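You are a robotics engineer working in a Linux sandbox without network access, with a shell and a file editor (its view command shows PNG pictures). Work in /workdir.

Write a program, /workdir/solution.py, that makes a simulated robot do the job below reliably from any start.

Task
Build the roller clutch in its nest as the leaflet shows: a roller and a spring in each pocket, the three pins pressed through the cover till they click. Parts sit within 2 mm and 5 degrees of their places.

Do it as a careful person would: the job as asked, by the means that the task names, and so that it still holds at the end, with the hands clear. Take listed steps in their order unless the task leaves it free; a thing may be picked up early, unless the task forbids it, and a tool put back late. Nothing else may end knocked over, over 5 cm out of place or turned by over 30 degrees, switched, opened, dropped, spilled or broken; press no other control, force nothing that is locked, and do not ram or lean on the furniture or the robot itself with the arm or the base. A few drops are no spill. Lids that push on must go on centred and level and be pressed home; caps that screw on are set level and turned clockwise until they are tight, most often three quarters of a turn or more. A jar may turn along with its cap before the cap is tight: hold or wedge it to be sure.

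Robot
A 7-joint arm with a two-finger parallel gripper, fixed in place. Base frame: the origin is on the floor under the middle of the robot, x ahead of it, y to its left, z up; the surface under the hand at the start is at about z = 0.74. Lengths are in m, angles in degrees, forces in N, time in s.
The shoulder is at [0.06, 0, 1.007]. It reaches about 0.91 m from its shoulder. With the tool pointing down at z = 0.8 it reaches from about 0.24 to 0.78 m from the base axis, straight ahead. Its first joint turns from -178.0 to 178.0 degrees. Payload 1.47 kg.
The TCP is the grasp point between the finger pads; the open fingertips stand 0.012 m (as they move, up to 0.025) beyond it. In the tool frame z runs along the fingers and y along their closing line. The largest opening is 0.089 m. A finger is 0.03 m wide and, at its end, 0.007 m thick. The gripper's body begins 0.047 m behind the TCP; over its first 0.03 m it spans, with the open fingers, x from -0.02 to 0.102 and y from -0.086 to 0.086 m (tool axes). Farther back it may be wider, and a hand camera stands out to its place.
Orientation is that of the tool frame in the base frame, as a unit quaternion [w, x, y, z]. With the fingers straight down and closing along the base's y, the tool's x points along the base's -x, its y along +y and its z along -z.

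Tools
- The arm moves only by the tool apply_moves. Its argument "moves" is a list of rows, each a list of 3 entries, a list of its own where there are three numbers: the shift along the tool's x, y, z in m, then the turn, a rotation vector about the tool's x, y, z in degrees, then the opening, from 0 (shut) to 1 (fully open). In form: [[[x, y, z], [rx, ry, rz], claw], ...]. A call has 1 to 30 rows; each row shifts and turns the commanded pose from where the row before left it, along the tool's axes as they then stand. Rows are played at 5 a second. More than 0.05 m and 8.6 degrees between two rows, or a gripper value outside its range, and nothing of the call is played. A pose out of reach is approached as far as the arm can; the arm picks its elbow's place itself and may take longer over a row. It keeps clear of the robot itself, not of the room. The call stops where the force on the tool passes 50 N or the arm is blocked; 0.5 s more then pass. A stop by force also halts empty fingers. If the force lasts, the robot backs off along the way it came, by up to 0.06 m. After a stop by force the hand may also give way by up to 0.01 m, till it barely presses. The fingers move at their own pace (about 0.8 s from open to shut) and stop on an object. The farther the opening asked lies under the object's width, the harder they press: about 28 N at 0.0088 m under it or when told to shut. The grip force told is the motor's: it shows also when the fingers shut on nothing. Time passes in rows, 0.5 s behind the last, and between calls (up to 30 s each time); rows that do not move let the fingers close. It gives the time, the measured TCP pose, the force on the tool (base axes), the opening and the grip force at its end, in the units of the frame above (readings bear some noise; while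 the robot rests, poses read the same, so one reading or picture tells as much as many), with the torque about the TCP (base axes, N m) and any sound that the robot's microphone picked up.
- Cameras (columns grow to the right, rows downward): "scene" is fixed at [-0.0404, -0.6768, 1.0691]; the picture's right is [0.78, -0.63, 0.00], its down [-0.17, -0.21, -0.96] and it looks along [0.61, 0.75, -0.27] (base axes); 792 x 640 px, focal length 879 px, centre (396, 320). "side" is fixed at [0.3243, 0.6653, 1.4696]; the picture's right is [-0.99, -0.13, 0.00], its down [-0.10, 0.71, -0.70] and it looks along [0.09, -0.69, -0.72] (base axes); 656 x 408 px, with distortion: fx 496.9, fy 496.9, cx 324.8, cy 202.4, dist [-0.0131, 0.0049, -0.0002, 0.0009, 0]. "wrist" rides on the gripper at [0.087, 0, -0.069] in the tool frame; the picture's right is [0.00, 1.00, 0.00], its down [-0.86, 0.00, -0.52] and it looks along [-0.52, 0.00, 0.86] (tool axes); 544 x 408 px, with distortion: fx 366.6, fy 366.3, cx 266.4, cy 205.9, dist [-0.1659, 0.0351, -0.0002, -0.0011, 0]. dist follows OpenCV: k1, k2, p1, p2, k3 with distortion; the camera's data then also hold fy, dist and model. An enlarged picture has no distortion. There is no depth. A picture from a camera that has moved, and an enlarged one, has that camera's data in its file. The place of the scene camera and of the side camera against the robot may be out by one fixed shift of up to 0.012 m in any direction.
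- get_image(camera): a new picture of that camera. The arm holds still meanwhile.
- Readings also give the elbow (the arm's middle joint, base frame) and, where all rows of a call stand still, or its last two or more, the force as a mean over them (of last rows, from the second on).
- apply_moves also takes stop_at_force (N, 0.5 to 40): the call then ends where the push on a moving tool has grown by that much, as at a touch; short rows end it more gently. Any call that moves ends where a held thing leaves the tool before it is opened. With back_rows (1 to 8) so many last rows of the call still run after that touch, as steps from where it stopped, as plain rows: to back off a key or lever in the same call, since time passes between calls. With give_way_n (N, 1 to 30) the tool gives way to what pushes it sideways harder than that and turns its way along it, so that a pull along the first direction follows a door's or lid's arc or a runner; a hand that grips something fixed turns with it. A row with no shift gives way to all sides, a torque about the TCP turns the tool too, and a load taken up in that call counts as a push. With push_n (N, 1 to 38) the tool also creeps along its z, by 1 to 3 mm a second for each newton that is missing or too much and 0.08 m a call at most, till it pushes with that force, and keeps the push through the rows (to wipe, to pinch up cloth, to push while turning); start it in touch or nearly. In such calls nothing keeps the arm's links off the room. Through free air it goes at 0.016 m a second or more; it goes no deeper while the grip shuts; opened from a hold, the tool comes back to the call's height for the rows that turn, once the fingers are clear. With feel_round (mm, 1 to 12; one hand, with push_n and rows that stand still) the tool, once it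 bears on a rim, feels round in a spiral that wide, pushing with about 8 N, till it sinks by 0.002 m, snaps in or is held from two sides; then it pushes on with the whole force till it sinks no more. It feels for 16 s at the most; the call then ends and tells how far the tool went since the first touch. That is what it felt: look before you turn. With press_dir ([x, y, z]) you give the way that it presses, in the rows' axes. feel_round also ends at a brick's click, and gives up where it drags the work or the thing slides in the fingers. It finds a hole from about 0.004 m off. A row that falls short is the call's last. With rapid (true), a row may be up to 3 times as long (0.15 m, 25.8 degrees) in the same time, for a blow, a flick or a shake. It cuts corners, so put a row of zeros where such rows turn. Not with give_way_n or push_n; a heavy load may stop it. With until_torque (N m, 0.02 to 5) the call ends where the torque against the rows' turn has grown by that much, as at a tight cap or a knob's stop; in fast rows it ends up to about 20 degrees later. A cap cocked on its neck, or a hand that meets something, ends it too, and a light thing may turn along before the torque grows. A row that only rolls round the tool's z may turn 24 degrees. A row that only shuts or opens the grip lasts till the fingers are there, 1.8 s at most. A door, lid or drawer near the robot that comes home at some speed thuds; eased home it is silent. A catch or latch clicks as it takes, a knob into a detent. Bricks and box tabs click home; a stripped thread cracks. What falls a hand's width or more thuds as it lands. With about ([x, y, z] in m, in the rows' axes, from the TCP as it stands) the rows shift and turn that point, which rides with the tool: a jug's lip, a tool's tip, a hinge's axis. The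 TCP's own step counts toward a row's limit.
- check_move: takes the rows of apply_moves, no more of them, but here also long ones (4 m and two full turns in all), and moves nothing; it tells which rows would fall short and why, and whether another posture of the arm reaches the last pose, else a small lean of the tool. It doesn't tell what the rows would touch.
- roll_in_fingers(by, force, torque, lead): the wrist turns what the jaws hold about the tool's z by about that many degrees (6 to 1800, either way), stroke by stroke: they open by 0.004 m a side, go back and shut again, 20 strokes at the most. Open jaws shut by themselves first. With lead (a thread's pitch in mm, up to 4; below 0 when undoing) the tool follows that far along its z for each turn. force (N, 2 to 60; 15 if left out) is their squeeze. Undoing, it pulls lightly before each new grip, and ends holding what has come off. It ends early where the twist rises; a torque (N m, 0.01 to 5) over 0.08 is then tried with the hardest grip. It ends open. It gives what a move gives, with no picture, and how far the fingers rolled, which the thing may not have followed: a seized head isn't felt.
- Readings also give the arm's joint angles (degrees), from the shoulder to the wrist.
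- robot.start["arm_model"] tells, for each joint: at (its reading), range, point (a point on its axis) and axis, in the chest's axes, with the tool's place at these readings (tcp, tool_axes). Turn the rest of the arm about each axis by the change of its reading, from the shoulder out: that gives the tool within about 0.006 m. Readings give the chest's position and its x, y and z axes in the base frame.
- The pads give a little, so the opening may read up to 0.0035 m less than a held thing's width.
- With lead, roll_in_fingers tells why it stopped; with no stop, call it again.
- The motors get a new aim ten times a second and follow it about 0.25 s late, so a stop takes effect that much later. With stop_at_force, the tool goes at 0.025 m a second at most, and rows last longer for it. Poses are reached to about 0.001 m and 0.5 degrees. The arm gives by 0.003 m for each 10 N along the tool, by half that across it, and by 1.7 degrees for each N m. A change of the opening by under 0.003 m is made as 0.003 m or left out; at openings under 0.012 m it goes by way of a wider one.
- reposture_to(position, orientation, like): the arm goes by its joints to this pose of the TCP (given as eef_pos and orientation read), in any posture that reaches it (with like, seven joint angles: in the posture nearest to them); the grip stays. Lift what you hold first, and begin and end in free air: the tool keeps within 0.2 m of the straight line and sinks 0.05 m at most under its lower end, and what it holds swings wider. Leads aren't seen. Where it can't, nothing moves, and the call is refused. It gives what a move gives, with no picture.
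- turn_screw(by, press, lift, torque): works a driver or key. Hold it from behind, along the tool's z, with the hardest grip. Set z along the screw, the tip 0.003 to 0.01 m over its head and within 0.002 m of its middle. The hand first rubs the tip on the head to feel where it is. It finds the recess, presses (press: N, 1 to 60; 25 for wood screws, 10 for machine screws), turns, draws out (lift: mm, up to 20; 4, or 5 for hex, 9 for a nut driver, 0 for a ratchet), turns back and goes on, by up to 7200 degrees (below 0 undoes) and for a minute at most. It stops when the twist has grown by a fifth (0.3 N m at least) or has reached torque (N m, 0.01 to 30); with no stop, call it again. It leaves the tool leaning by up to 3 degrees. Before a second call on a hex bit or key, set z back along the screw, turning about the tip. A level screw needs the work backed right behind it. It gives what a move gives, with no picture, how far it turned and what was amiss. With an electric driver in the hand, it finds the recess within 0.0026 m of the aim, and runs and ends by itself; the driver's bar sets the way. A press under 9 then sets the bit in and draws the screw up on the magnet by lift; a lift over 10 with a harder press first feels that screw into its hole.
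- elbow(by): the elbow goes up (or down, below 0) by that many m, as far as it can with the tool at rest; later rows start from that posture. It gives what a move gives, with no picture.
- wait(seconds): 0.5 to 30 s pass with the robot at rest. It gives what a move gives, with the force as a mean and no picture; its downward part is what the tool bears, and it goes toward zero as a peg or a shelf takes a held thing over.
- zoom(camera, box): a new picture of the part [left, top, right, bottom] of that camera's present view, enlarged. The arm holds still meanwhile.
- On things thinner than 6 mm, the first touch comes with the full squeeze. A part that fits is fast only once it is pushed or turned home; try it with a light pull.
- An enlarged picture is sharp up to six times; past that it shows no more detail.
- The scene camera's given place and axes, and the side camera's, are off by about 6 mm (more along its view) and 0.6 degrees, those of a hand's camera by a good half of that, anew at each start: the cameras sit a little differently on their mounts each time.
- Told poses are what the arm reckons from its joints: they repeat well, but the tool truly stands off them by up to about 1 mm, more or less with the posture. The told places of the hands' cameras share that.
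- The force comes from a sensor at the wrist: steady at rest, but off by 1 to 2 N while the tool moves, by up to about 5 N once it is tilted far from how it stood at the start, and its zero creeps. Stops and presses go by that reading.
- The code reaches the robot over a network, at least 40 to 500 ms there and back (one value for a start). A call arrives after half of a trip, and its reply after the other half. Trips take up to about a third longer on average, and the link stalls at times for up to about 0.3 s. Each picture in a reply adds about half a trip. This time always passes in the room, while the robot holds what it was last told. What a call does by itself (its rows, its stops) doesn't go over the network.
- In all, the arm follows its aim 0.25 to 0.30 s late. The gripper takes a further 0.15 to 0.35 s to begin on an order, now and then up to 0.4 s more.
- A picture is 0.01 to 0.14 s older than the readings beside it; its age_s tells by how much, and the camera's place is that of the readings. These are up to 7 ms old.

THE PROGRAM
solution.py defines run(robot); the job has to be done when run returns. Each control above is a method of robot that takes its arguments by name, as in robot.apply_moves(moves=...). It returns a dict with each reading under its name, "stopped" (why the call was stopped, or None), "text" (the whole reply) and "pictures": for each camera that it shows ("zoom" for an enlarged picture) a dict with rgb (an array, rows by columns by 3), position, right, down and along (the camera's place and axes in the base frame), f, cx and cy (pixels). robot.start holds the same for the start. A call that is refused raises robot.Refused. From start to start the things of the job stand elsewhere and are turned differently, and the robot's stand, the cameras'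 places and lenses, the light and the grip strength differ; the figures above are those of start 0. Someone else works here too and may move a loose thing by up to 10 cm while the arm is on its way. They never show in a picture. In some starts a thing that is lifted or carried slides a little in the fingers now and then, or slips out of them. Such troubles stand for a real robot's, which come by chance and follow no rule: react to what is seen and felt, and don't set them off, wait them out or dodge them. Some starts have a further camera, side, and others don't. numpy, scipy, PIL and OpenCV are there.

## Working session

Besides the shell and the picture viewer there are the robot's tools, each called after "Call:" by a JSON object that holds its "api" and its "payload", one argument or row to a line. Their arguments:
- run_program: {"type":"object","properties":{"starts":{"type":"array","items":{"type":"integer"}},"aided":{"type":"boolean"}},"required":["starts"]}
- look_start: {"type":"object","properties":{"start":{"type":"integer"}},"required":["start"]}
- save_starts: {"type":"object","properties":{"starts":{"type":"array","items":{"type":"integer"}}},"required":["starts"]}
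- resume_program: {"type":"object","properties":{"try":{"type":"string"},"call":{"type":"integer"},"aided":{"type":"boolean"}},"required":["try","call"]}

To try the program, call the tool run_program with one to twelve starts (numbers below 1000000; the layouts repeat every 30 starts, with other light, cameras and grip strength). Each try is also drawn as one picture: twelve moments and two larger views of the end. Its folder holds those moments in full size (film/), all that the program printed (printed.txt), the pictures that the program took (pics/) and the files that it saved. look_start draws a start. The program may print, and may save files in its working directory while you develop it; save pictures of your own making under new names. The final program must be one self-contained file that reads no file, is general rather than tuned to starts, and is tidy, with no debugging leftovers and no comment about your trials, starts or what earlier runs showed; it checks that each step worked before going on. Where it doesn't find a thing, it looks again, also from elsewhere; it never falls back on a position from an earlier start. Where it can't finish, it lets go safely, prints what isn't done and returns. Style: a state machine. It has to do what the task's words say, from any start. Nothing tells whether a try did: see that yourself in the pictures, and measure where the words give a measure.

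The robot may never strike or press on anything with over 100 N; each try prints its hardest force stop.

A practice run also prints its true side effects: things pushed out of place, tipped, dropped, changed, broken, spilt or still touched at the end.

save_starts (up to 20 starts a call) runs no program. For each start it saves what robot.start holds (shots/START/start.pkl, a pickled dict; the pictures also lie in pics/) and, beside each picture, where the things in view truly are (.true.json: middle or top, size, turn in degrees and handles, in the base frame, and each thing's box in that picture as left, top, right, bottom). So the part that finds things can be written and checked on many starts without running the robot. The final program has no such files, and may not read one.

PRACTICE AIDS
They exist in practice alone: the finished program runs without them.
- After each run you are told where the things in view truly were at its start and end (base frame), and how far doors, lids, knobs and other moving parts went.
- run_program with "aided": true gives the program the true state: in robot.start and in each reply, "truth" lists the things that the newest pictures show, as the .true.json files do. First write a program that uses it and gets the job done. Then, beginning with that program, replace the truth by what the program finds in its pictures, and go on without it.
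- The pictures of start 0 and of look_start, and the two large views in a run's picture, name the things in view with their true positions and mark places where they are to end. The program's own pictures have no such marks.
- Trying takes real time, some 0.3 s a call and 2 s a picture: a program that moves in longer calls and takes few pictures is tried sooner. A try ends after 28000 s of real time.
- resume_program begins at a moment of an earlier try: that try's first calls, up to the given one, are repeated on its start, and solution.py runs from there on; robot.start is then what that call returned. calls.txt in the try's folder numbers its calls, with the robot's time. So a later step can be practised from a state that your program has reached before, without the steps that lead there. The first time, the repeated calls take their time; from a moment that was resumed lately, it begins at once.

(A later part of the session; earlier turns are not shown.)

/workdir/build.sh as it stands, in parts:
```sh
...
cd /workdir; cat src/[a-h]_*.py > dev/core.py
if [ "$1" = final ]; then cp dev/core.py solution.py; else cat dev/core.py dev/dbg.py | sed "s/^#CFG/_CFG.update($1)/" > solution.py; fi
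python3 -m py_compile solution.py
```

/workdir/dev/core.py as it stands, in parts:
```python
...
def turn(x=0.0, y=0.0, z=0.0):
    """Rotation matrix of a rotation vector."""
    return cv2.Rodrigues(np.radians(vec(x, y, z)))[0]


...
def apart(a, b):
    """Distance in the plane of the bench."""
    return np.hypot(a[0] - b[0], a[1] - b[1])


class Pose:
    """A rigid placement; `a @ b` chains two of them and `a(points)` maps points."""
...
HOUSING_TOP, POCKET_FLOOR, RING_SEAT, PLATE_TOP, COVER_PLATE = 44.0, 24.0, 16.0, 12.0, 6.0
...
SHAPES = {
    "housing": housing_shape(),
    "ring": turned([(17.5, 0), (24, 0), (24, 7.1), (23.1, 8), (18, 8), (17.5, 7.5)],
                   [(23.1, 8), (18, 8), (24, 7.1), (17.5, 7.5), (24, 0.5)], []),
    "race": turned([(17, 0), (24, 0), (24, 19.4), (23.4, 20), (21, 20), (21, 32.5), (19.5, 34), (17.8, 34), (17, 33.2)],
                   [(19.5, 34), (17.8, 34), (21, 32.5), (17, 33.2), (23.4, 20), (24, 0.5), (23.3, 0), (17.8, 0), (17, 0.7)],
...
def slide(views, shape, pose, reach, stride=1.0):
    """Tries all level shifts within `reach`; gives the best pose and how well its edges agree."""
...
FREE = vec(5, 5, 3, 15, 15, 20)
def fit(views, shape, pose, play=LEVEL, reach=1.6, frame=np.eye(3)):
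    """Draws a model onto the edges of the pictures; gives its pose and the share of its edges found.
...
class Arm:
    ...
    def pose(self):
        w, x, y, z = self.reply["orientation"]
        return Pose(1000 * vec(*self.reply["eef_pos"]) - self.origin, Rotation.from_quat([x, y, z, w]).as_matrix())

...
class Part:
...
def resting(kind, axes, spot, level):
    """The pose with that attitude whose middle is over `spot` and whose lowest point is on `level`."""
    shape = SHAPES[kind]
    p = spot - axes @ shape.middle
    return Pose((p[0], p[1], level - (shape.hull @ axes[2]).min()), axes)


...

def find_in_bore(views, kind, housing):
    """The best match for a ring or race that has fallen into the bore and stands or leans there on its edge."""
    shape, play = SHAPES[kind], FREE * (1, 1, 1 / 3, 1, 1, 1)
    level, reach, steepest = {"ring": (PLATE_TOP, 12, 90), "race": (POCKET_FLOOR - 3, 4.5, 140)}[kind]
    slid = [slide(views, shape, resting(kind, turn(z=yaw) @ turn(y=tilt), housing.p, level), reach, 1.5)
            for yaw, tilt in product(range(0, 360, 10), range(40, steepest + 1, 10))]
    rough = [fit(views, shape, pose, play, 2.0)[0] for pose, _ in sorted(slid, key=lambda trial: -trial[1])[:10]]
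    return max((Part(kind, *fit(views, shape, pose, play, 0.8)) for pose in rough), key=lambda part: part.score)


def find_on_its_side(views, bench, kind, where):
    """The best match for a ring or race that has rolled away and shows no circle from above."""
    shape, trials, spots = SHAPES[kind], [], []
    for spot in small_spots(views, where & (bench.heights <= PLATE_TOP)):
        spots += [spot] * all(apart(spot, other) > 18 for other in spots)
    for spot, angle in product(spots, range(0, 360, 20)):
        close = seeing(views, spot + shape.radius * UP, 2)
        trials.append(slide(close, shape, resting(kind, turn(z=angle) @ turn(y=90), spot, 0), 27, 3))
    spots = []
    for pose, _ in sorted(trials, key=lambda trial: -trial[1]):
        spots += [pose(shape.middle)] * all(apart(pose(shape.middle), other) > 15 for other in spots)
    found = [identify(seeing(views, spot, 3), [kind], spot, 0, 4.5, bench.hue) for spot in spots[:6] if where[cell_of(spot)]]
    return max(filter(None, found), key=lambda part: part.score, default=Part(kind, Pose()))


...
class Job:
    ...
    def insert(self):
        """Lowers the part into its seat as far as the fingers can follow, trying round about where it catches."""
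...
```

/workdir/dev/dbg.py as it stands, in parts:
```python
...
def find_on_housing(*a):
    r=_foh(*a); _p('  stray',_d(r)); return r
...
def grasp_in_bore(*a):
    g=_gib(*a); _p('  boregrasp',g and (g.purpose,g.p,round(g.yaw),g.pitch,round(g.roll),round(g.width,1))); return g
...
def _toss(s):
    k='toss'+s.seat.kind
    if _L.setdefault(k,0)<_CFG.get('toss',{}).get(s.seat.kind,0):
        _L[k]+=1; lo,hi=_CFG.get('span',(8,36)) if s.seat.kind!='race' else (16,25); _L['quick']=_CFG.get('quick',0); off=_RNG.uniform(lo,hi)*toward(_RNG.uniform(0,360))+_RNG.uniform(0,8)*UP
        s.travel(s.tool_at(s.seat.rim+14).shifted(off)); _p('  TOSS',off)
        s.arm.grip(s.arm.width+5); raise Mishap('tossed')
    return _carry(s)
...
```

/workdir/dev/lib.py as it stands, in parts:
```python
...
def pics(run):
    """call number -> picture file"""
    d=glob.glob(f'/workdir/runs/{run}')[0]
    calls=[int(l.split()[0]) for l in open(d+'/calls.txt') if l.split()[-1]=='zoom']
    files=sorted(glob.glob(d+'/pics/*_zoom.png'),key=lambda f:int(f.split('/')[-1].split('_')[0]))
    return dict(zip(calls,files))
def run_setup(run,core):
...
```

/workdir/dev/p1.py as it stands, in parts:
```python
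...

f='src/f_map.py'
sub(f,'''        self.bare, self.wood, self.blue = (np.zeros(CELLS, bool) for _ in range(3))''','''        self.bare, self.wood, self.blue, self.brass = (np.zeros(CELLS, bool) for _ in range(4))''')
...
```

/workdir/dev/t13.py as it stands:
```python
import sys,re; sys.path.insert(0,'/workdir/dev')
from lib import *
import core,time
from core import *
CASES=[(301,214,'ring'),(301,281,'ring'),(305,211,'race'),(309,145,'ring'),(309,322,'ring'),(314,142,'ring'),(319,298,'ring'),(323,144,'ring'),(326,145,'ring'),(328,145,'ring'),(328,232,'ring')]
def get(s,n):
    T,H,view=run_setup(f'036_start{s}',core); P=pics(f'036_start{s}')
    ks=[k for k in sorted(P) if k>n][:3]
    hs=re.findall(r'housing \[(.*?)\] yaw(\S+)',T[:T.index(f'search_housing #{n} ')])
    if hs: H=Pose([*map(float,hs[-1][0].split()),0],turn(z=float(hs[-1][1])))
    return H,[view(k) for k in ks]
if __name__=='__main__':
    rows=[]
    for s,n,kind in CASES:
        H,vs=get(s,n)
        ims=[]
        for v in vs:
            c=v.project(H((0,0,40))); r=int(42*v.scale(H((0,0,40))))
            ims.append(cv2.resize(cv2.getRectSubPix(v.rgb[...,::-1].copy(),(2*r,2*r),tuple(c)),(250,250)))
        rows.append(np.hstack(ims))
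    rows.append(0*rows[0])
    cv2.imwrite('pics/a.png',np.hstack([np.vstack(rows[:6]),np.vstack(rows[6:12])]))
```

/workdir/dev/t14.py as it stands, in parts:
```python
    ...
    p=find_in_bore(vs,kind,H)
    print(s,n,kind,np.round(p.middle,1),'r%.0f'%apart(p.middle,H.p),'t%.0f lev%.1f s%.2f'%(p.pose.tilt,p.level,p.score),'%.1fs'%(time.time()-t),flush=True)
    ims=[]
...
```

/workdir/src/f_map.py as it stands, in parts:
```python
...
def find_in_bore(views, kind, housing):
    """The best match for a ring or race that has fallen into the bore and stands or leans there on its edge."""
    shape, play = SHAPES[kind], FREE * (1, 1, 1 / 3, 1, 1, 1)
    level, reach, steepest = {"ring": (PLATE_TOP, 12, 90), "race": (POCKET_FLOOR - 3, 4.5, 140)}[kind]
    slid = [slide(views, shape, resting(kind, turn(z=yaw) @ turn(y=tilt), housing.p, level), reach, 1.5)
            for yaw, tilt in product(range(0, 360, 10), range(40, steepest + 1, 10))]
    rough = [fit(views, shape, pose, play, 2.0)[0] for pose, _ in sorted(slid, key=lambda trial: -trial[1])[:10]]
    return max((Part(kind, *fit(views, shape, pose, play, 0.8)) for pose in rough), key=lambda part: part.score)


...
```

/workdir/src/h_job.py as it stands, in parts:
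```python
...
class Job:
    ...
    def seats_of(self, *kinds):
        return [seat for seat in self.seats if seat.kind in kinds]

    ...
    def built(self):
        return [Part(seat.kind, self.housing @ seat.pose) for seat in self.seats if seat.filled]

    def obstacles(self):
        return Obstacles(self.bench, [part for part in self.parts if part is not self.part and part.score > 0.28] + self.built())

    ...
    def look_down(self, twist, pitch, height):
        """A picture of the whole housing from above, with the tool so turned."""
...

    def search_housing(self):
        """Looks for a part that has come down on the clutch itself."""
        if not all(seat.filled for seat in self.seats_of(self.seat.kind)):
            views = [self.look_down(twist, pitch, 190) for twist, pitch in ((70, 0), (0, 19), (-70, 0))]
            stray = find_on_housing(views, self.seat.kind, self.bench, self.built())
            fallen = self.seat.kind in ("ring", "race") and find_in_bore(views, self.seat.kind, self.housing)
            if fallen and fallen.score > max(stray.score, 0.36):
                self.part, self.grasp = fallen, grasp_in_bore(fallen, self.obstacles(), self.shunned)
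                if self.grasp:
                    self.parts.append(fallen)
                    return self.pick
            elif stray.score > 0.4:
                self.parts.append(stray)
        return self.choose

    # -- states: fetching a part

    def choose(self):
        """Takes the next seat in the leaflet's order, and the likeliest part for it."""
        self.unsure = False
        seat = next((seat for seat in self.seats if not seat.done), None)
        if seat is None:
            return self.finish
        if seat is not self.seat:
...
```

```bash
cd /workdir; for s in 323 326 319 328; do echo "== $s"; grep -E "^search_housing|stray|fallen|TOSS|MISSED (ring|race)|inspect|wider|grasp |^!!|fish_out|set_down|held|seat " runs/037_start$s/log.txt | cut -c1-190 | head -44; done
```

```text
== 323
  inspect ring [430.9 -33.1   4.1] y-120 t0 s0.82 foot 0.1 moved [-1.2 -0.8 -0.6] true[431. -33.   4.] y81.0 t0
  grasp fit [430.9  -33.14  26.02] tw5 pitch0.0 c0.02 o58
!! pick Mishap('the fingers closed to 0.0 mm, not on the ring')
  seat ring0 0 d[ 0.6 -1.2 -0.1] y-0.0 s0.30
search_housing #142 ring0
  stray ring [0. 0. 4.] y0 t0 s0.00
  fallen ring [569.8 118.   29.6] y-40 t35 s0.22
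  inspect ring [389.5  26.3   4.2] y120 t0 s0.88 foot 0.2 moved [-0.5  0.2 -0.3] true[389.  26.   4.] y81.0 t0
  grasp fit [389.52  26.28  26.02] tw-5 pitch0.0 c0.02 o58
  TOSS [2.75 5.5  7.66]
!! carry Mishap('tossed')
  seat ring0 0 d[0.  1.3 1.2] y-0.0 s0.36 true[ 1.4 -2.7  9. ] y-16 t38
search_housing #161 ring0
  stray ring [568.2 122.4  47.6] y0 t0 s0.23
  fallen ring [571.  121.4  29.3] y-134 t38 s0.73
  boregrasp ('pinch', array([582.96, 129.51,  71.19]), -56, 0.0, 0, 4.6)
!! pick Mishap('the fingers closed to 0.0 mm, not on the ring')
  seat ring0 0 d[0.4 1.1 0.3] y0.0 s0.33 true[ 1.4 -2.8  9. ] y-16 t38
search_housing #223 ring0
  stray ring [568.2 122.3  47.7] y0 t0 s0.22
  fallen ring [571.  121.4  29.9] y-149 t39 s0.74
  boregrasp ('pinch', array([582.79, 129.3 ,  71.23]), -56, 0.0, 0, 5.2)
!! pick Mishap('the fingers closed to 0.0 mm, not on the ring')
  seat ring0 0 d[0.  1.3 0.7] y0.0 s0.33 true[ 1.4 -2.8  9. ] y-16 t39
search_housing #297 ring0
  stray ring [568.1 122.4  47.7] y0 t0 s0.23
  fallen ring [571.  121.5  29.6] y-134 t39 s0.75
  boregrasp ('pinch', array([582.68, 129.22,  71.23]), -56, 0.0, 0, 5.2)
!! pick Mishap('the fingers closed to 0.0 mm, not on the ring')
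  seat ring0 0 d[-0.1  1.4  1. ] y0.0 s0.35 true[ 1.  -2.8  9. ] y-16 t39
search_housing #360 ring0
  stray ring [568.2 122.4  47.3] y0 t0 s0.22
  fallen ring [571.1 121.5  29.3] y-149 t39 s0.73
  boregrasp ('pinch', array([583.37, 129.56,  71.15]), -57, 0.0, 0, 4.0)
!! pick Mishap('the fingers closed to 0.0 mm, not on the ring')
  seat ring0 0 d[0.5 1.  0.8] y0.0 s0.34 true[ 1.1 -2.8  9. ] y-16 t39
search_housing #434 ring0
  stray ring [569.5 120.9  40.8] y0 t0 s0.22
  fallen ring [571.1 121.5  29.8] y-134 t39 s0.75
  boregrasp ('pinch', array([582.71, 129.08,  71.24]), -57, 0.0, 0, 5.4)
!! pick Mishap('the fingers closed to 0.0 mm, not on the ring')
== 326
  inspect ring [ 474.4 -168.7    4.1] y-120 t0 s0.68 foot 0.1 moved [ 0.3 -0.2 -0.8] true[ 475. -169.    4.] y-115.0 t0
  grasp fit [ 474.41 -168.68   26.02] tw2 pitch0.0 c0.01 o58
  TOSS [ 5.63 -5.95  7.92]
!! carry Mishap('tossed')
  seat ring0 0 d[-0.4  1.4  1. ] y0.0 s0.26 true[-2.  -3.5 10. ] y44 t39
search_housing #84 ring0
  stray ring [617.1 119.2  40.5] y-0 t0 s0.22
  fallen ring [620.4 118.6  30.1] y166 t40 s0.61
  boregrasp ('erect', array([617.28, 120.2 ,  60.06]), 64, 0.0, -40, 15.0)
set_down #93 ring0
  held exp[ 0.29 -0.01 28.73] dfoot[ 1.   -0.93  0.32] dmid[ 1.   -0.93  0.32] rot[ 0.  0. -0.] s0.01
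  seat ring0 0 d[ 1.5 -0.6 -0.5] y-0.0 s0.23
search_housing #166 ring0
  stray ring [0. 0. 4.] y0 t0 s0.00
  fallen ring [618.2 121.6  29.7] y40 t40 s0.18
  inspect ring [624.1 -19.2   3.7] y-0 t0 s0.78 foot -0.3 moved [-0.   0.  -0.9] true[625. -19.   4.] y-171.0 t0
  grasp fit [624.11 -19.18  26.02] tw2 pitch0.0 c0.01 o58
  TOSS [-8.44 -0.    7.93]
!! carry Mishap('tossed')
  seat ring0 0 d[ 0.9 -1.7 -0.1] y-0.0 s0.29 true[-0.8  1.7 10. ] y-8 t34
search_housing #185 ring0
  stray ring [617.1 119.4  44.6] y-60 t9 s0.20
  fallen ring [615.9 119.7  30.2] y9 t34 s0.58
  boregrasp ('erect', array([614.56, 119.53,  61.57]), 96, 0.0, 29, 15.0)
set_down #194 ring0
  held exp[ 0.02 -0.34 30.93] dfoot[-1.01  0.83  0.36] dmid[-1.01  0.83  0.36] rot[0.  0.  0.3] s0.02
  seat ring0 0 d[ 1.2 -0.8 -0.2] y-0.0 s0.28
search_housing #256 ring0
  stray ring [0. 0. 4.] y0 t0 s0.00
  fallen ring [616.6 122.7  30.1] y100 t38 s0.19
  inspect ring [ 549.3 -100.1    3.8] y60 t0 s0.81 foot -0.2 moved [ 0.   0.2 -0.7] true[ 550. -100.    4.] y94.0 t0
  grasp fit [ 549.33 -100.11   26.02] tw2 pitch0.0 c0.01 o58
  held exp[-0.54  0.02 26.19] dfoot[ 0.51  0.05 -0.11] dmid[ 0.51  0.05 -0.11] rot[ 0.   -0.    0.05] s0.73 true[ 0.8  0.2 -0.7] t0
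  seat ring0 1 d[0.1 0.3 1.1] y-0.0 s0.62 true[0.2 0.5 0. ] y23 t0
  inspect race [ 747.8 -122.1   17.1] y-0 t0 s0.73 foot 0.1 moved [0.1 0.2 0.1] true[ 748. -123.   17.] y-174.0 t0
  grasp fit [ 747.84 -122.14   46.77] tw10 pitch0.0 c0.03 o52
  TOSS [11.86 18.85  0.63]
!! carry Mishap('tossed')
  seat race1 0 d[-0.3 -1.4  0. ] y0.0 s0.19
search_housing #297 race1
  stray race [629.8 139.   60.8] y-0 t0 s0.52
  fallen race [622.  125.   49.1] y60 t38 s0.18
  inspect race [629.8 139.3  61.2] y0 t0 s0.64 foot 44.2 moved [0.  0.2 0.4] true[630. 139.  61.] y-159.0 t0
  grasp fit [629.81 139.29  90.77] tw-4 pitch0.0 c0.01 o52
== 319
  inspect ring [ 534.  -177.2    4.3] y-120 t0 s0.77 foot 0.3 moved [-1.  -0.2 -1.1] true[ 534. -177.    4.] y120.0 t0
  grasp fit [ 533.98 -177.21   26.02] tw0 pitch0.0 c0.00 o58
  TOSS [ 8.42 -8.45  7.51]
!! carry Mishap('tossed')
  seat ring0 0 d[-0.3  1.5  0.7] y0.0 s0.19
search_housing #88 ring0
  stray ring [678.1   2.1  66.8] y-30 t91 s0.16
  fallen ring [675.7  15.7  34.2] y151 t61 s0.61
  boregrasp ('pinch', array([683.56,  11.58,  72.19]), 62, 0.0, 0, 12.6)
fish_out #97 ring0
  inspect ring [ 502.1 -148.8    3.9] y59 t0 s0.76 foot -0.1 moved [ 5.5 10.  -0.1] true[ 503. -149.    4.] y85.0 t0
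  inspect ring [ 502.1 -149.     4.1] y0 t0 s0.81 foot 0.1 moved [-0.1 -0.2  0.1] true[ 503. -149.    4.] y85.0 t0
  grasp fit [ 502.09 -148.99   26.02] tw-1 pitch0.0 c0.00 o58
  TOSS [ -7.36 -11.65   4.94]
!! carry Mishap('tossed')
  seat ring0 0 d[ 1.2 -0.  -0.1] y-0.0 s0.22
search_housing #121 ring0
  stray ring [661.7   9.4  48.3] y60 t14 s0.68
  fallen ring [662.5  15.2  31.5] y-101 t37 s0.23
  inspect ring [661.7   9.2  48.6] y60 t14 s0.74 foot 38.9 moved [ 0.  -0.2  0.3] true[662.   9.  48.] y105.0 t15
  grasp erect [661.56   8.91  70.95] tw59 pitch-9.0 c1.20 o58
set_down #134 ring0
  held exp[ 3.6  -0.02 26.51] dfoot[ 0.36  0.09 -0.24] dmid[ 0.36  0.09 -0.24] rot[ 0.   -0.    0.77] s0.72 true[ 0.2  0.2 -0.2] t1
  inspect ring [ 503.9 -131.7    4.3] y60 t0 s0.78 foot 0.3 moved [0.1 0.2 0.1] true[ 504. -132.    4.] y28.0 t0
  grasp fit [ 503.9  -131.73   26.02] tw-3 pitch0.0 c0.01 o58
  held exp[ 0.29  0.02 26.09] dfoot[-0.04  0.08  0.29] dmid[-0.04  0.08  0.29] rot[ 0.    0.   -0.02] s0.74 true[ 0.3 -0.4  0.4] t0
  seat ring0 1 d[ 0.1 -0.4  1. ] y0.0 s0.62 true[0.2 0.  0. ] y-40 t0
  inspect race [502.4  41.7  17.6] y-0 t0 s0.72 foot 0.6 moved [-0.8 -0.6 -0.2] true[502.  42.  17.] y-9.0 t0
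  grasp fit [502.4   41.7   46.77] tw5 pitch0.0 c0.02 o52
  TOSS [-18.12  -6.89   3.85]
!! carry Mishap('tossed')
  seat race1 0 d[-0.6  1.7  2. ] y-0.0 s0.15 true[-1.8  7.  13. ] y14 t44
search_housing #177 race1
  stray race [660.8  17.9  57.1] y40 t35 s0.26
  fallen race [663.4  18.7  49.8] y39 t38 s0.25
  MISSED race [661.  18.  54.] r7 y-16.0 t44
search_housing #244 race1
  stray race [660.9  18.   57. ] y39 t35 s0.27
  fallen race [663.4  18.8  49.4] y39 t39 s0.26
  MISSED race [661.  18.  54.] r7 y-16.0 t44
  inspect race [657.7 380.8  27.8] y142 t85 s0.44 foot 2.6 moved [ 1.1 -0.4 -9.3] 
!! approach Mishap('the race cannot be grasped where it is')
  seat race1 0 d[-0.6  1.6  1.5] y-0.0 s0.13 true[-1.9  6.7 13. ] y14 t44
search_housing #309 race1
== 328
  inspect ring [ 738.6 -102.2    4.2] y-120 t0 s0.82 foot 0.2 moved [-0.4 -0.2 -0.5] true[ 738. -102.    4.] y149.0 t0
  grasp fit [ 738.65 -102.23   26.02] tw-1 pitch0.0 c0.00 o58
  TOSS [-6.41 -2.84  0.61]
!! carry Mishap('tossed')
  seat ring0 0 d[ 0.7 -1.3 -0.1] y0.0 s0.27
search_housing #84 ring0
  stray ring [618.6 122.7  51.6] y-180 t13 s0.21
  fallen ring [613.7 116.7  32.8] y38 t54 s0.71
  boregrasp ('pinch', array([604.92, 111.1 ,  71.55]), -58, 0.0, 0, 13.5)
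fish_out #93 ring0
  inspect ring [468.3  91.7   4.5] y-0 t0 s0.18 foot 0.5 moved [ 4.6 10.9  0.5] true[462.  95.   4.] y-109.0 t0
  wider ring [462.6  95.    3.8] y60 t0 s0.86 foot -0.2 moved [-1.1 14.2 -0.2] true[462.  95.   4.] y-109.0 t0
  inspect ring [462.4  94.8   3.9] y0 t0 s0.82 foot -0.1 moved [-0.1 -0.2 -0.1] true[462.  95.   4.] y-109.0 t0
  grasp fit [462.42  94.78  26.02] tw-3 pitch0.0 c0.01 o58
  TOSS [ 7.01 -4.74  0.23]
!! carry Mishap('tossed')
  seat ring0 0 d[0.4 1.3 0.3] y-0.0 s0.24
search_housing #117 ring0
  stray ring [609.3 107.1  60.7] y179 t91 s0.17
  fallen ring [625.5 116.4  33.7] y151 t58 s0.61
  boregrasp ('pinch', array([634.18, 111.9 ,  71.54]), 63, 0.0, 0, 12.9)
fish_out #126 ring0
  inspect ring [462.7  93.1   4.1] y180 t0 s0.75 foot 0.1 moved [-0.4 12.   0.1] true[462.  93.   4.] y-154.0 t0
  inspect ring [462.5  93.2   3.7] y-0 t0 s0.84 foot -0.3 moved [-0.2  0.1 -0.3] true[462.  93.   4.] y-154.0 t0
  grasp fit [462.51  93.21  26.02] tw-3 pitch0.0 c0.01 o58
  held exp[-0.36 -0.01 26.11] dfoot[-0.68  0.02 -0.16] dmid[-0.68  0.02 -0.16] rot[ 0. -0.  0.] s0.76 true[-0.6  0.2  0.9] t0
  seat ring0 1 d[-0.2  0.1  0.7] y0.0 s0.61 true[-0.4  1.3  0. ] y-0 t0
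  inspect race [ 638.1 -319.1   17.4] y0 t0 s0.79 foot 0.4 moved [-0.7 -0.2 -0.1] true[ 637. -319.   17.] y-27.0 t0
  grasp fit [ 638.14 -319.13   46.77] tw-1 pitch0.0 c0.00 o52
  TOSS [-24.76   2.13   3.31]
!! carry Mishap('tossed')
  seat race1 0 d[ 0.8 -1.5 -0.3] y-0.0 s0.21
search_housing #172 race1
  stray race [594.8 121.6  61. ] y-0 t0 s0.66
  fallen race [616.7 117.2  47. ] y0 t129 s0.15
  inspect race [594.6 121.5  61.2] y-0 t0 s0.76 foot 44.2 moved [-0.1 -0.1  0.2] true[594. 121.  61.] y15.0 t0
  grasp fit [594.62 121.55  90.77] tw-3 pitch0.0 c0.01 o52
  held exp[-0.4  -0.   46.81] dfoot[-0.1  0.   0.1] dmid[-0.1  0.   0.1] rot[-0.    0.    0.05] s0.67 true[-0.5 -0.3  0.3] t0
  seat race1 1 d[ 0.6 -0.3  0.4] y0.0 s0.61 true[0.3 0.2 0. ] y47 t0
```

```bash
cd /workdir && cat > /tmp/p.py <<'EOF'
s=open('src/f_map.py').read()
i=s.index('def find_in_bore'); j=s.index('def find_on_its_side')
s=s[:i]+'''def find_in_bore(views, kind, housing):
    """The best match for a ring or race that has fallen into the bore and stands there on its edge, or leans, perhaps higher up."""
    shape, play = SHAPES[kind], FREE * (1, 1, 1 / 3, 1, 1, 1)
    floor, steepest = {"ring": (PLATE_TOP, 90), "race": (POCKET_FLOOR - 4, 140)}[kind]
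    stances = [*product(range(40, steepest + 1, 10), [floor]), *product((30, 40, 50), (floor + 6, floor + 12))]
    slid = [slide(views, shape, resting(kind, turn(z=yaw) @ turn(y=tilt), housing.p, level), 12, 1.5)
            for yaw, (tilt, level) in product(range(0, 360, 10), stances)]
    rough = [fit(views, shape, pose, play, 2.0)[0] for pose, _ in sorted(slid, key=lambda trial: -trial[1])[:10]]
    return max((Part(kind, *fit(views, shape, pose, play, 0.8)) for pose in rough), key=lambda part: part.score)


'''+s[j:]
open('src/f_map.py','w').write(s)
EOF
python3 /tmp/p.py && ./build.sh final && cp dev/final_v10.py solution.py && python3 dev/lint.py; cat > dev/t17.py <<'EOF'
import sys,re; sys.path.insert(0,'/workdir/dev')
from lib import *
import core,time
from core import *
def get(run,n):
    T,H,view=run_setup(run,core); P=pics(run)
    ks=[k for k in sorted(P) if k>n][:3]
    hs=re.findall(r'housing \[(.*?)\] yaw(\S+)',T[:T.index(f'search_housing #{n} ')])
    if hs: H=Pose([*map(float,hs[-1][0].split()),0],turn(z=float(hs[-1][1])))
    return H,[view(k) for k in ks]
from t13 import CASES
C=[(f'036_start{s}',n,k) for s,n,k in CASES[1:]+[(319,1093,'race'),(328,903,'race'),(305,142,'race'),(305,142,'ring'),(301,146,'ring'),(319,149,'ring'),(309,227,'ring')]]
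C+=[('037_start319',177,'race'),('037_start319',121,'ring'),('037_start323',142,'ring'),('037_start326',166,'ring'),('037_start326',185,'ring'),('037_start326',256,'ring'),('037_start326',297,'race'),('037_start328',172,'race')]
for run,n,kind in C[int(sys.argv[1])::2]:
    H,vs=get(run,n); t=time.time()
    p=find_in_bore(vs,kind,H)
    print(run,n,kind,np.round(p.middle,1),'r%.0f'%apart(p.middle,H.p),'t%.0f lev%.1f s%.2f'%(p.pose.tilt,p.level,p.score),'%.1fs'%(time.time()-t),flush=True)
EOF
(OMP_NUM_THREADS=1 python3 dev/t17.py 0 > /tmp/a.txt & OMP_NUM_THREADS=1 python3 dev/t17.py 1 > /tmp/b.txt; wait); cat /tmp/a.txt /tmp/b.txt | sort
```

```text
undefined {'trouble'}
unused {'__matmul__', '__call__', '_'}
attrs? set()
long [995]
036_start301 146 ring [580.6 125.5  36. ] r14 t89 lev11.9 s0.17 3.0s
036_start301 281 ring [568.7 111.2  34.6] r8 t61 lev11.6 s0.61 2.7s
036_start305 142 race [573.3 167.9  59.1] r5 t31 lev32.3 s0.24 2.6s
036_start305 142 ring [568.2 169.5  32.5] r1 t26 lev18.6 s0.35 1.3s
036_start305 211 race [568.2 168.   44.5] r2 t90 lev20.5 s0.44 5.3s
036_start309 145 ring [630.5 123.4  36.9] r12 t67 lev13.2 s0.60 3.0s
036_start309 227 ring [617.7 119.4  38.2] r1 t25 lev24.4 s0.18 2.9s
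036_start309 322 ring [627.5 115.   34.4] r10 t65 lev10.9 s0.67 2.8s
036_start314 142 ring [557.6 164.1  36. ] r11 t68 lev12.3 s0.67 2.8s
036_start319 1093 race [667.5  19.7  48. ] r0 t48 lev18.8 s0.56 5.8s
036_start319 149 ring [663.    4.5  35. ] r16 t89 lev10.9 s0.25 3.0s
036_start319 298 ring [663.4  16.8  35.3] r6 t90 lev11.3 s0.58 2.8s
036_start323 144 ring [568.3 123.1  29.4] r3 t40 lev11.0 s0.71 2.8s
036_start326 145 ring [620.4 118.8  30.4] r3 t40 lev12.0 s0.60 2.9s
036_start328 145 ring [612.9 116.1  34.1] r7 t57 lev11.8 s0.65 3.0s
036_start328 232 ring [623.  117.6  37.6] r4 t90 lev13.6 s0.55 2.8s
036_start328 903 race [619.8 120.7  48.2] r1 t59 lev18.9 s0.53 5.8s
037_start319 121 ring [660.7  12.4  39.7] r10 t26 lev25.5 s0.29 2.8s
037_start319 177 race [660.8  18.2  54.6] r7 t44 lev25.7 s0.64 5.4s
037_start323 142 ring [568.4 121.6  33.6] r2 t27 lev19.2 s0.22 3.0s
037_start326 166 ring [617.9 122.7  33.2] r3 t25 lev19.6 s0.19 3.0s
037_start326 185 ring [615.9 119.7  30.2] r2 t34 lev13.4 s0.58 2.9s
037_start326 256 ring [619.2 118.3  33.1] r2 t31 lev17.3 s0.20 3.0s
037_start326 297 race [626.6 131.8  58.9] r15 t29 lev32.3 s0.22 5.3s
037_start328 172 race [607.7 126.1  55.2] r13 t40 lev26.7 s0.17 5.5s
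```

```bash
cd /workdir && cat > /tmp/p.py <<'EOF'
def sub(f,a,b):
    s=open(f).read(); assert s.count(a)==1,(f,a,s.count(a)); open(f,'w').write(s.replace(a,b))
sub('src/f_map.py','''"""The best match for a ring or race that has fallen into the bore and stands there on its edge, or leans, perhaps higher up."""''','''"""The best match for a ring or race that has fallen into the bore and stands or leans there on its edge."""''')
s=open('src/h_job.py').read()
i=s.index('    def search_housing'); j=s.index('    # -- states: fetching a part')
s=s[:i]+'''    def search_housing(self):
        """Looks for a part that has come down on the clutch itself, or stands askew in its bore."""
        kind = self.seat.kind
        if all(seat.filled for seat in self.seats_of(kind)):
            return self.choose
        views = [self.look_down(twist, pitch, 190) for twist, pitch in ((70, 0), (0, 19), (-70, 0))]
        stray = find_on_housing(views, kind, self.bench, self.built())
        fallen = find_in_bore(views, kind, self.housing) if kind in ("ring", "race") else None
        if fallen and fallen.score > max(stray.score, 0.39) and self.approaches < self.MOST_APPROACHES:
            self.approaches += 1
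            self.part, self.grasp = fallen, grasp_in_bore(fallen, self.obstacles(), self.shunned)
            self.parts.append(fallen)
            return self.pick if self.grasp else self.choose
        self.parts += [stray] * int(stray.score > 0.4)
        return self.choose

'''+s[j:]
open('src/h_job.py','w').write(s)
sub('dev/dbg.py',"else (16,25)","else (13,21)")
EOF
python3 /tmp/p.py && ./build.sh "mishaps=6,stop=2,toss=dict(race=3),quick=1" && python3 dev/lint.py
```

```text
undefined {'trouble'}
unused {'__call__', '__matmul__', '_'}
attrs? set()
long []
```

Call:
{"api": "run_program", "payload": {
  "starts": [305,319,328,314],
  "aided": true
}}

```text
start 305: the program ran to its end; ended at 760 s after 422 calls; force stops 0; side effects: none; picture: runs/038_start305/film.png
truly, at the start (base frame, m): clutch roller middle [0.677, 0.26, 0.749], turned 24.0 degrees; accordion spring middle [0.453, 0.347, 0.749], turned -98.0 degrees; clutch roller middle [0.429, 0.219, 0.749], turned 32.0 degrees; accordion spring middle [0.669, 0.358, 0.749], turned 73.0 degrees; clutch roller middle [0.474, 0.105, 0.749], turned 97.0 degrees; accordion spring middle [0.415, 0.294, 0.749], turned 152.0 degrees; clutch roller middle [0.379, 0.369, 0.749], turned -68.0 degrees; accordion spring middle [0.468, 0.389, 0.749], turned -174.0 degrees; clutch roller middle [0.444, 0.005, 0.749], turned 103.0 degrees; accordion spring middle [0.603, 0.023, 0.749], turned 95.0 degrees; clutch roller middle [0.363, 0.272, 0.749], turned -4.0 degrees; accordion spring middle [0.728, 0.112, 0.749], turned 50.0 degrees; bronze thrust ring middle [0.712, 0.175, 0.744], turned 33.0 degrees; inner race middle [0.515, -0.263, 0.757], turned -133.0 degrees; clutch cover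 middle [0.516, -0.079, 0.748], turned -17.0 degrees; locking pin middle [0.641, -0.028, 0.752], turned 14.0 degrees
truly, at the end (base frame, m): clutch roller middle [0.677, 0.26, 0.749], turned 24.0 degrees; accordion spring middle [0.453, 0.347, 0.749], turned -98.0 degrees; clutch roller middle [0.429, 0.219, 0.749], turned 32.0 degrees; accordion spring middle [0.669, 0.358, 0.749], turned 73.0 degrees; clutch roller middle [0.474, 0.105, 0.749], turned 97.0 degrees; accordion spring middle [0.415, 0.294, 0.749], turned 152.0 degrees; clutch roller middle [0.379, 0.369, 0.749], turned -68.0 degrees; accordion spring middle [0.468, 0.389, 0.749], turned -174.0 degrees; clutch roller middle [0.444, 0.005, 0.749], turned 103.0 degrees; accordion spring middle [0.603, 0.023, 0.749], turned 95.0 degrees; clutch roller middle [0.363, 0.272, 0.749], turned -4.0 degrees; accordion spring middle [0.728, 0.112, 0.749], turned 50.0 degrees; bronze thrust ring middle [0.569, 0.17, 0.76], turned -16.0 degrees; inner race middle [0.569, 0.171, 0.786], turned -69.0 degrees; clutch cover middle [0.516, -0.079, 0.748], turned -17.0 degrees; locking pin middle [0.641, -0.028, 0.752], turned 14.0 degrees
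carry: tossed
carry: tossed
carry: tossed
pick: the fingers closed to 47.6 mm, not on the race
pick: the fingers closed to 47.6 mm, not on the race
pick: the fingers closed to 47.6 mm, not on the race
pick: the fingers closed to 47.6 mm, not on the race
Not done: race, roller, roller, roller, roller, roller, roller, spring, spring, spring, spring, spring, spring, cover, pin, pin, pin

start 319: the program ran to its end; ended at 755 s after 473 calls; force stops 0; side effects: none; picture: runs/038_start319/film.png
truly, at the start (base frame, m): clutch roller middle [0.607, -0.125, 0.749], turned 174.0 degrees; accordion spring middle [0.714, 0.33, 0.749], turned 143.0 degrees; clutch roller middle [0.787, 0.234, 0.749], turned -40.0 degrees; accordion spring middle [0.76, 0.201, 0.749], turned 37.0 degrees; clutch roller middle [0.694, -0.099, 0.749], turned -57.0 degrees; accordion spring middle [0.758, -0.08, 0.749], turned 1.0 degrees; clutch roller middle [0.559, 0.126, 0.749], turned 157.0 degrees; accordion spring middle [0.801, 0.139, 0.749], turned -86.0 degrees; clutch roller middle [0.521, -0.044, 0.749], turned -7.0 degrees; accordion spring middle [0.567, 0.04, 0.749], turned 23.0 degrees; clutch roller middle [0.73, -0.118, 0.749], turned -67.0 degrees; accordion spring middle [0.549, 0.228, 0.749], turned -89.0 degrees; bronze thrust ring middle [0.534, -0.177, 0.744], turned 120.0 degrees; inner race middle [0.502, 0.042, 0.757], turned -9.0 degrees; clutch cover middle [0.574, -0.356, 0.748], turned -114.0 degrees; locking pin middle [0.63, -0.252, 0.752], turned 142.0 degrees
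truly, at the end (base frame, m): clutch roller middle [0.607, -0.125, 0.749], turned 174.0 degrees; accordion spring middle [0.714, 0.33, 0.749], turned 143.0 degrees; clutch roller middle [0.787, 0.234, 0.749], turned -40.0 degrees; accordion spring middle [0.76, 0.201, 0.749], turned 37.0 degrees; clutch roller middle [0.694, -0.099, 0.749], turned -57.0 degrees; accordion spring middle [0.758, -0.08, 0.749], turned 1.0 degrees; clutch roller middle [0.559, 0.126, 0.749], turned 157.0 degrees; accordion spring middle [0.801, 0.139, 0.749], turned -86.0 degrees; clutch roller middle [0.521, -0.044, 0.749], turned -7.0 degrees; accordion spring middle [0.567, 0.04, 0.749], turned 23.0 degrees; clutch roller middle [0.73, -0.118, 0.749], turned -67.0 degrees; accordion spring middle [0.549, 0.228, 0.749], turned -89.0 degrees; bronze thrust ring middle [0.668, 0.02, 0.76], turned -142.0 degrees; inner race middle [0.669, 0.02, 0.781], turned -48.0 degrees; clutch cover middle [0.574, -0.356, 0.748], turned -114.0 degrees; locking pin middle [0.63, -0.252, 0.752], turned 142.0 degrees
carry: the part slipped out of the fingers
carry: tossed
carry: tossed
carry: tossed
set_down: the part slipped out of the fingers
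Not done: roller, roller, roller, roller, roller, roller, spring, spring, spring, spring, spring, spring, cover, pin, pin, pin

start 328: the program ran to its end; ended at 549 s after 309 calls; force stops 0; side effects: none; picture: runs/038_start328/film.png
truly, at the start (base frame, m): clutch roller middle [0.5, 0.189, 0.749], turned 16.0 degrees; accordion spring middle [0.385, 0.264, 0.749], turned 32.0 degrees; clutch roller middle [0.638, 0.014, 0.749], turned 69.0 degrees; accordion spring middle [0.415, 0.23, 0.749], turned 75.0 degrees; clutch roller middle [0.617, -0.072, 0.749], turned -64.0 degrees; accordion spring middle [0.422, 0.348, 0.749], turned -1.0 degrees; clutch roller middle [0.75, 0.365, 0.749], turned -49.0 degrees; accordion spring middle [0.726, 0.205, 0.749], turned -140.0 degrees; clutch roller middle [0.475, 0.34, 0.749], turned -170.0 degrees; accordion spring middle [0.783, 0.433, 0.749], turned -52.0 degrees; clutch roller middle [0.707, -0.001, 0.749], turned -54.0 degrees; accordion spring middle [0.546, 0.457, 0.749], turned 76.0 degrees; bronze thrust ring middle [0.738, -0.102, 0.744], turned 149.0 degrees; inner race middle [0.637, -0.319, 0.757], turned -27.0 degrees; clutch cover middle [0.781, -0.219, 0.748], turned 149.0 degrees; locking pin middle [0.609, -0.038, 0.752], turned -21.0 degrees
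truly, at the end (base frame, m): clutch roller middle [0.5, 0.189, 0.749], turned 16.0 degrees; accordion spring middle [0.385, 0.264, 0.749], turned 32.0 degrees; clutch roller middle [0.638, 0.014, 0.749], turned 69.0 degrees; accordion spring middle [0.415, 0.23, 0.749], turned 75.0 degrees; clutch roller middle [0.617, -0.072, 0.749], turned -64.0 degrees; accordion spring middle [0.422, 0.348, 0.749], turned -1.0 degrees; clutch roller middle [0.75, 0.365, 0.749], turned -49.0 degrees; accordion spring middle [0.726, 0.205, 0.749], turned -140.0 degrees; clutch roller middle [0.475, 0.34, 0.749], turned -170.0 degrees; accordion spring middle [0.783, 0.433, 0.749], turned -52.0 degrees; clutch roller middle [0.707, -0.001, 0.749], turned -54.0 degrees; accordion spring middle [0.546, 0.457, 0.749], turned 76.0 degrees; bronze thrust ring middle [0.619, 0.12, 0.76], turned 173.0 degrees; inner race middle [0.618, 0.12, 0.781], turned 68.0 degrees; clutch cover middle [0.781, -0.219, 0.748], turned 149.0 degrees; locking pin middle [0.609, -0.038, 0.752], turned -21.0 degrees
carry: the part slipped out of the fingers
carry: tossed
carry: tossed
Not done: roller, roller, roller, roller, roller, roller, spring, spring, spring, spring, spring, spring, cover, pin, pin, pin

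start 314: the program ran to its end; ended at 412 s after 254 calls; force stops 0; side effects: none; picture: runs/038_start314/film.png
truly, at the start (base frame, m): clutch roller middle [0.747, 0.329, 0.749], turned -80.0 degrees; accordion spring middle [0.342, 0.229, 0.749], turned 38.0 degrees; clutch roller middle [0.553, 0.5, 0.749], turned 52.0 degrees; accordion spring middle [0.68, 0.093, 0.749], turned -115.0 degrees; clutch roller middle [0.426, 0.184, 0.749], turned -119.0 degrees; accordion spring middle [0.67, 0.327, 0.749], turned -55.0 degrees; clutch roller middle [0.482, 0.529, 0.749], turned 170.0 degrees; accordion spring middle [0.649, 0.198, 0.749], turned -103.0 degrees; clutch roller middle [0.391, 0.193, 0.749], turned 18.0 degrees; accordion spring middle [0.714, 0.233, 0.749], turned 34.0 degrees; clutch roller middle [0.66, 0.237, 0.749], turned -66.0 degrees; accordion spring middle [0.714, 0.341, 0.749], turned -54.0 degrees; bronze thrust ring middle [0.421, 0.079, 0.744], turned -13.0 degrees; inner race middle [0.446, -0.174, 0.757], turned 40.0 degrees; clutch cover middle [0.609, -0.017, 0.748], turned -55.0 degrees; locking pin middle [0.432, -0.031, 0.752], turned -137.0 degrees
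truly, at the end (base frame, m): clutch roller middle [0.747, 0.329, 0.749], turned -80.0 degrees; accordion spring middle [0.342, 0.229, 0.749], turned 38.0 degrees; clutch roller middle [0.553, 0.5, 0.749], turned 52.0 degrees; accordion spring middle [0.68, 0.093, 0.749], turned -115.0 degrees; clutch roller middle [0.426, 0.184, 0.749], turned -119.0 degrees; accordion spring middle [0.67, 0.327, 0.749], turned -55.0 degrees; clutch roller middle [0.482, 0.529, 0.749], turned 170.0 degrees; accordion spring middle [0.649, 0.198, 0.749], turned -103.0 degrees; clutch roller middle [0.391, 0.193, 0.749], turned 18.0 degrees; accordion spring middle [0.714, 0.233, 0.749], turned 34.0 degrees; clutch roller middle [0.66, 0.237, 0.749], turned -66.0 degrees; accordion spring middle [0.714, 0.341, 0.749], turned -54.0 degrees; bronze thrust ring middle [0.568, 0.17, 0.76], turned -4.0 degrees; inner race middle [0.568, 0.17, 0.781], turned -3.0 degrees; clutch cover middle [0.609, -0.017, 0.748], turned -55.0 degrees; locking pin middle [0.432, -0.031, 0.752], turned -137.0 degrees
carry: tossed
carry: tossed
carry: tossed
Not done: roller, roller, roller, roller, roller, roller, spring, spring, spring, spring, spring, spring, cover, pin, pin, pin
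```

```bash
cd /workdir; for s in 305 319 328 314; do echo "== $s"; grep -E "^search_housing|fallen|TOSS|MISSED (ring|race)|inspect|wider|grasp |^!!|fish_out|set_down" runs/038_start$s/log.txt | cut -c1-170 | tail -n +3| head -46; done
```

```text
== 305
  inspect race [ 515.1 -264.    17.2] y-60 t0 s0.66 foot 0.2 moved [-0.2 -0.2  0.1] true[ 515. -263.   17.] y-133.0 t0
  grasp fit [ 515.08 -263.96   46.77] tw0 pitch0.0 c0.00 o52
  TOSS [-7.84 10.88  5.72]
!! carry Mishap('tossed')
search_housing #106 race1
  fallen race [562.2 175.7  52.3] y130 t29 s0.23
  inspect race [559.4 180.1  60.7] y60 t0 s0.65 foot 43.7 moved [0.  0.  0.1] true[559. 181.  61.] y-81.0 t0
  grasp fit [559.43 180.15  90.77] tw0 pitch0.0 c0.00 o52
  TOSS [10.77 17.11  4.46]
!! carry Mishap('tossed')
search_housing #125 race1
  fallen race [578.2 181.4  52.4] y60 t27 s0.20
  MISSED race [579. 186.  61.] r20 y-83.0 t0
search_housing #189 race1
  fallen race [577.5 181.5  51.7] y50 t27 s0.20
  inspect race [580.1 185.8  61. ] y-0 t0 s0.64 foot 44.0 moved [0.2 0.2 0.4] true[579. 186.  61.] y-83.0 t0
  grasp fit [580.05 185.75  90.77] tw0 pitch0.0 c0.00 o52
  TOSS [12.31 15.12  1.25]
!! carry Mishap('tossed')
search_housing #208 race1
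  fallen race [569.6 170.   46. ] y-149 t66 s0.48
  boregrasp ('shift', array([562.2 , 165.39,  69.12]), 32, 0, 0, 42.0)
!! pick Mishap('the fingers closed to 47.6 mm, not on the race')
search_housing #272 race1
  fallen race [569.5 170.   46.3] y-149 t66 s0.50
  boregrasp ('shift', array([562.12, 165.39,  69.4 ]), 32, 0, 0, 42.0)
!! pick Mishap('the fingers closed to 47.6 mm, not on the race')
search_housing #347 race1
  fallen race [569.8 169.8  46.2] y-149 t66 s0.50
  boregrasp ('shift', array([562.37, 165.25,  69.34]), 32, 0, 0, 42.0)
!! pick Mishap('the fingers closed to 47.6 mm, not on the race')
search_housing #410 race1
  fallen race [569.6 170.   46.1] y-149 t66 s0.49
  boregrasp ('shift', array([562.24, 165.4 ,  69.14]), 32, 0, 0, 42.0)
!! pick Mishap('the fingers closed to 47.6 mm, not on the race')
== 319
!! carry Mishap('the part slipped out of the fingers')
search_housing #148 ring0
  fallen ring [667.8  16.6  33.3] y68 t31 s0.17
  inspect ring [624.5 -90.1   4.2] y0 t0 s0.73 foot 0.2 moved [-0.7 -0.7 -1.2] true[625. -90.   4.] y138.0 t0
  grasp fit [624.48 -90.06  26.02] tw-71 pitch0.0 c0.24 o58
  inspect race [502.5  41.6  17.4] y-0 t0 s0.73 foot 0.4 moved [-0.4 -0.6 -0.1] true[502.  42.  17.] y-9.0 t0
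  grasp fit [502.46  41.63  46.77] tw5 pitch0.0 c0.02 o52
  TOSS [ 13.37 -13.41   7.51]
!! carry Mishap('tossed')
search_housing #189 race1
  fallen race [675.1  11.8  56.3] y161 t39 s0.58
  boregrasp ('erect', array([661.07,  16.37,  85.53]), 342, np.float64(18.0), 0, 42.0)
set_down #198 race1
search_housing #260 race1
  fallen race [668.3  20.7  44.4] y-91 t141 s0.17
  inspect race [479.7  84.4  17.6] y0 t0 s0.69 foot 0.6 moved [-0.2  0.2  0.8] true[480.  84.  17.] y20.0 t0
  grasp fit [479.74  84.44  46.77] tw-1 pitch0.0 c0.00 o52
  TOSS [-11.09 -17.57   4.94]
!! carry Mishap('tossed')
search_housing #279 race1
  fallen race [658.8   7.   51.8] y-130 t27 s0.25
  inspect race [657.2   2.5  61.6] y0 t0 s0.69 foot 44.6 moved [ 0.2 -0.   0.4] true[657.   3.  61.] y14.0 t0
  grasp fit [657.2    2.46  90.77] tw-0 pitch0.0 c0.00 o52
  TOSS [-14.96  -5.69   3.85]
!! carry Mishap('tossed')
search_housing #298 race1
  fallen race [667.1  19.1  46.7] y31 t69 s0.56
  boregrasp ('erect', array([686.94,  31.67,  72.52]), 32, np.float64(-9.0), 0, 42.0)
set_down #307 race1
!! set_down Mishap('the part slipped out of the fingers')
search_housing #374 race1
  fallen race [669.7  21.2  48.2] y38 t41 s0.61
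  boregrasp ('erect', array([683.51,  29.78,  77.16]), 32, np.float64(-9.0), 0, 42.0)
set_down #383 race1
search_housing #444 race1
  fallen race [668.3  21.   44.9] y-91 t140 s0.17
  inspect race [479.8  83.4  17.5] y-0 t0 s0.71 foot 0.5 moved [-1.  -0.4 -0.5] true[480.  83.  17.] y-40.0 t0
  grasp fit [479.83  83.35  46.77] tw-1 pitch0.0 c0.00 o52
== 328
  inspect race [ 638.1 -319.    17.2] y-60 t0 s0.67 foot 0.2 moved [-0.6 -0.2 -0.2] true[ 637. -319.   17.] y-27.0 t0
  grasp fit [ 638.15 -319.03   46.77] tw-1 pitch0.0 c0.00 o52
!! carry Mishap('the part slipped out of the fingers')
search_housing #105 race1
  fallen race [619.2 122.9  45.6] y-80 t130 s0.18
  MISSED race [ 660. -125.   17.] r248 y-6.0 t0
search_housing #172 race1
  fallen race [619.3 121.3  45. ] y-81 t138 s0.18
  inspect race [ 661.6 -124.9   17.4] y-0 t0 s0.74 foot 0.4 moved [-0.2 -0.5  0. ] true[ 660. -125.   17.] y-6.0 t0
  grasp fit [ 661.57 -124.88   46.77] tw2 pitch0.0 c0.01 o52
  TOSS [12.81 -8.66  0.23]
!! carry Mishap('tossed')
search_housing #191 race1
  fallen race [620.1 119.5  46.7] y151 t67 s0.54
  boregrasp ('erect', array([600.31, 130.25,  71.67]), 331, np.float64(54.0), 0, 42.0)
set_down #200 race1
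search_housing #261 race1
  fallen race [620.4 121.4  45. ] y-80 t139 s0.18
  inspect race [456.5 107.9  17.5] y-0 t0 s0.76 foot 0.5 moved [-0.  -0.4 -0.4] true[455. 108.  17.] y72.0 t0
  grasp fit [456.47 107.93  46.77] tw5 pitch0.0 c0.02 o52
  TOSS [-20.79   1.79   3.31]
!! carry Mishap('tossed')
search_housing #280 race1
  fallen race [606.8 125.9  60. ] y-160 t29 s0.20
  inspect race [598.  122.4  61.6] y0 t0 s0.74 foot 44.6 moved [0.2 0.2 0.1] true[597. 122.  61.] y66.0 t0
  grasp fit [598.04 122.37  90.77] tw-3 pitch0.0 c0.01 o52
== 314
  inspect race [ 444.2 -173.8   18.1] y0 t0 s0.80 foot 1.1 moved [ 0.1 -0.1  0.3] true[ 446. -174.   17.] y40.0 t0
  grasp fit [ 444.23 -173.84   46.77] tw4 pitch0.0 c0.01 o52
  TOSS [-13.05 -11.56   0.23]
!! carry Mishap('tossed')
search_housing #106 race1
  fallen race [566.  168.6  47. ] y31 t67 s0.51
  boregrasp ('erect', array([585.68, 180.61,  71.82]), 31, np.float64(-9.0), 0, 42.0)
set_down #115 race1
search_housing #187 race1
  fallen race [572.7 169.1  43.5] y-159 t91 s0.18
  inspect race [407.6 299.3  17.9] y-0 t0 s0.78 foot 0.9 moved [ 0.   0.5 -0.5] true[408. 300.  17.] y20.0 t0
  grasp fit [407.64 299.29  46.77] tw-1 pitch0.0 c0.00 o52
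  TOSS [ -9.2  -16.84   3.54]
!! carry Mishap('tossed')
search_housing #206 race1
  fallen race [560.7 158.8  58.6] y-119 t29 s0.22
  inspect race [557.2 151.7  62. ] y-0 t0 s0.70 foot 45.0 moved [0.4 0.  0.7] true[558. 152.  61.] y-1.0 t0
  grasp fit [557.17 151.72  90.77] tw3 pitch0.0 c0.01 o52
  TOSS [ 6.83 14.89  3.87]
!! carry Mishap('tossed')
search_housing #225 race1
  fallen race [572.9 181.7  59.2] y70 t27 s0.24
  inspect race [573.8 184.6  62.1] y60 t0 s0.79 foot 45.1 moved [-0.1  0.   0.6] true[575. 185.  61.] y-2.0 t0
  grasp fit [573.82 184.57  90.77] tw0 pitch0.0 c0.00 o52
```

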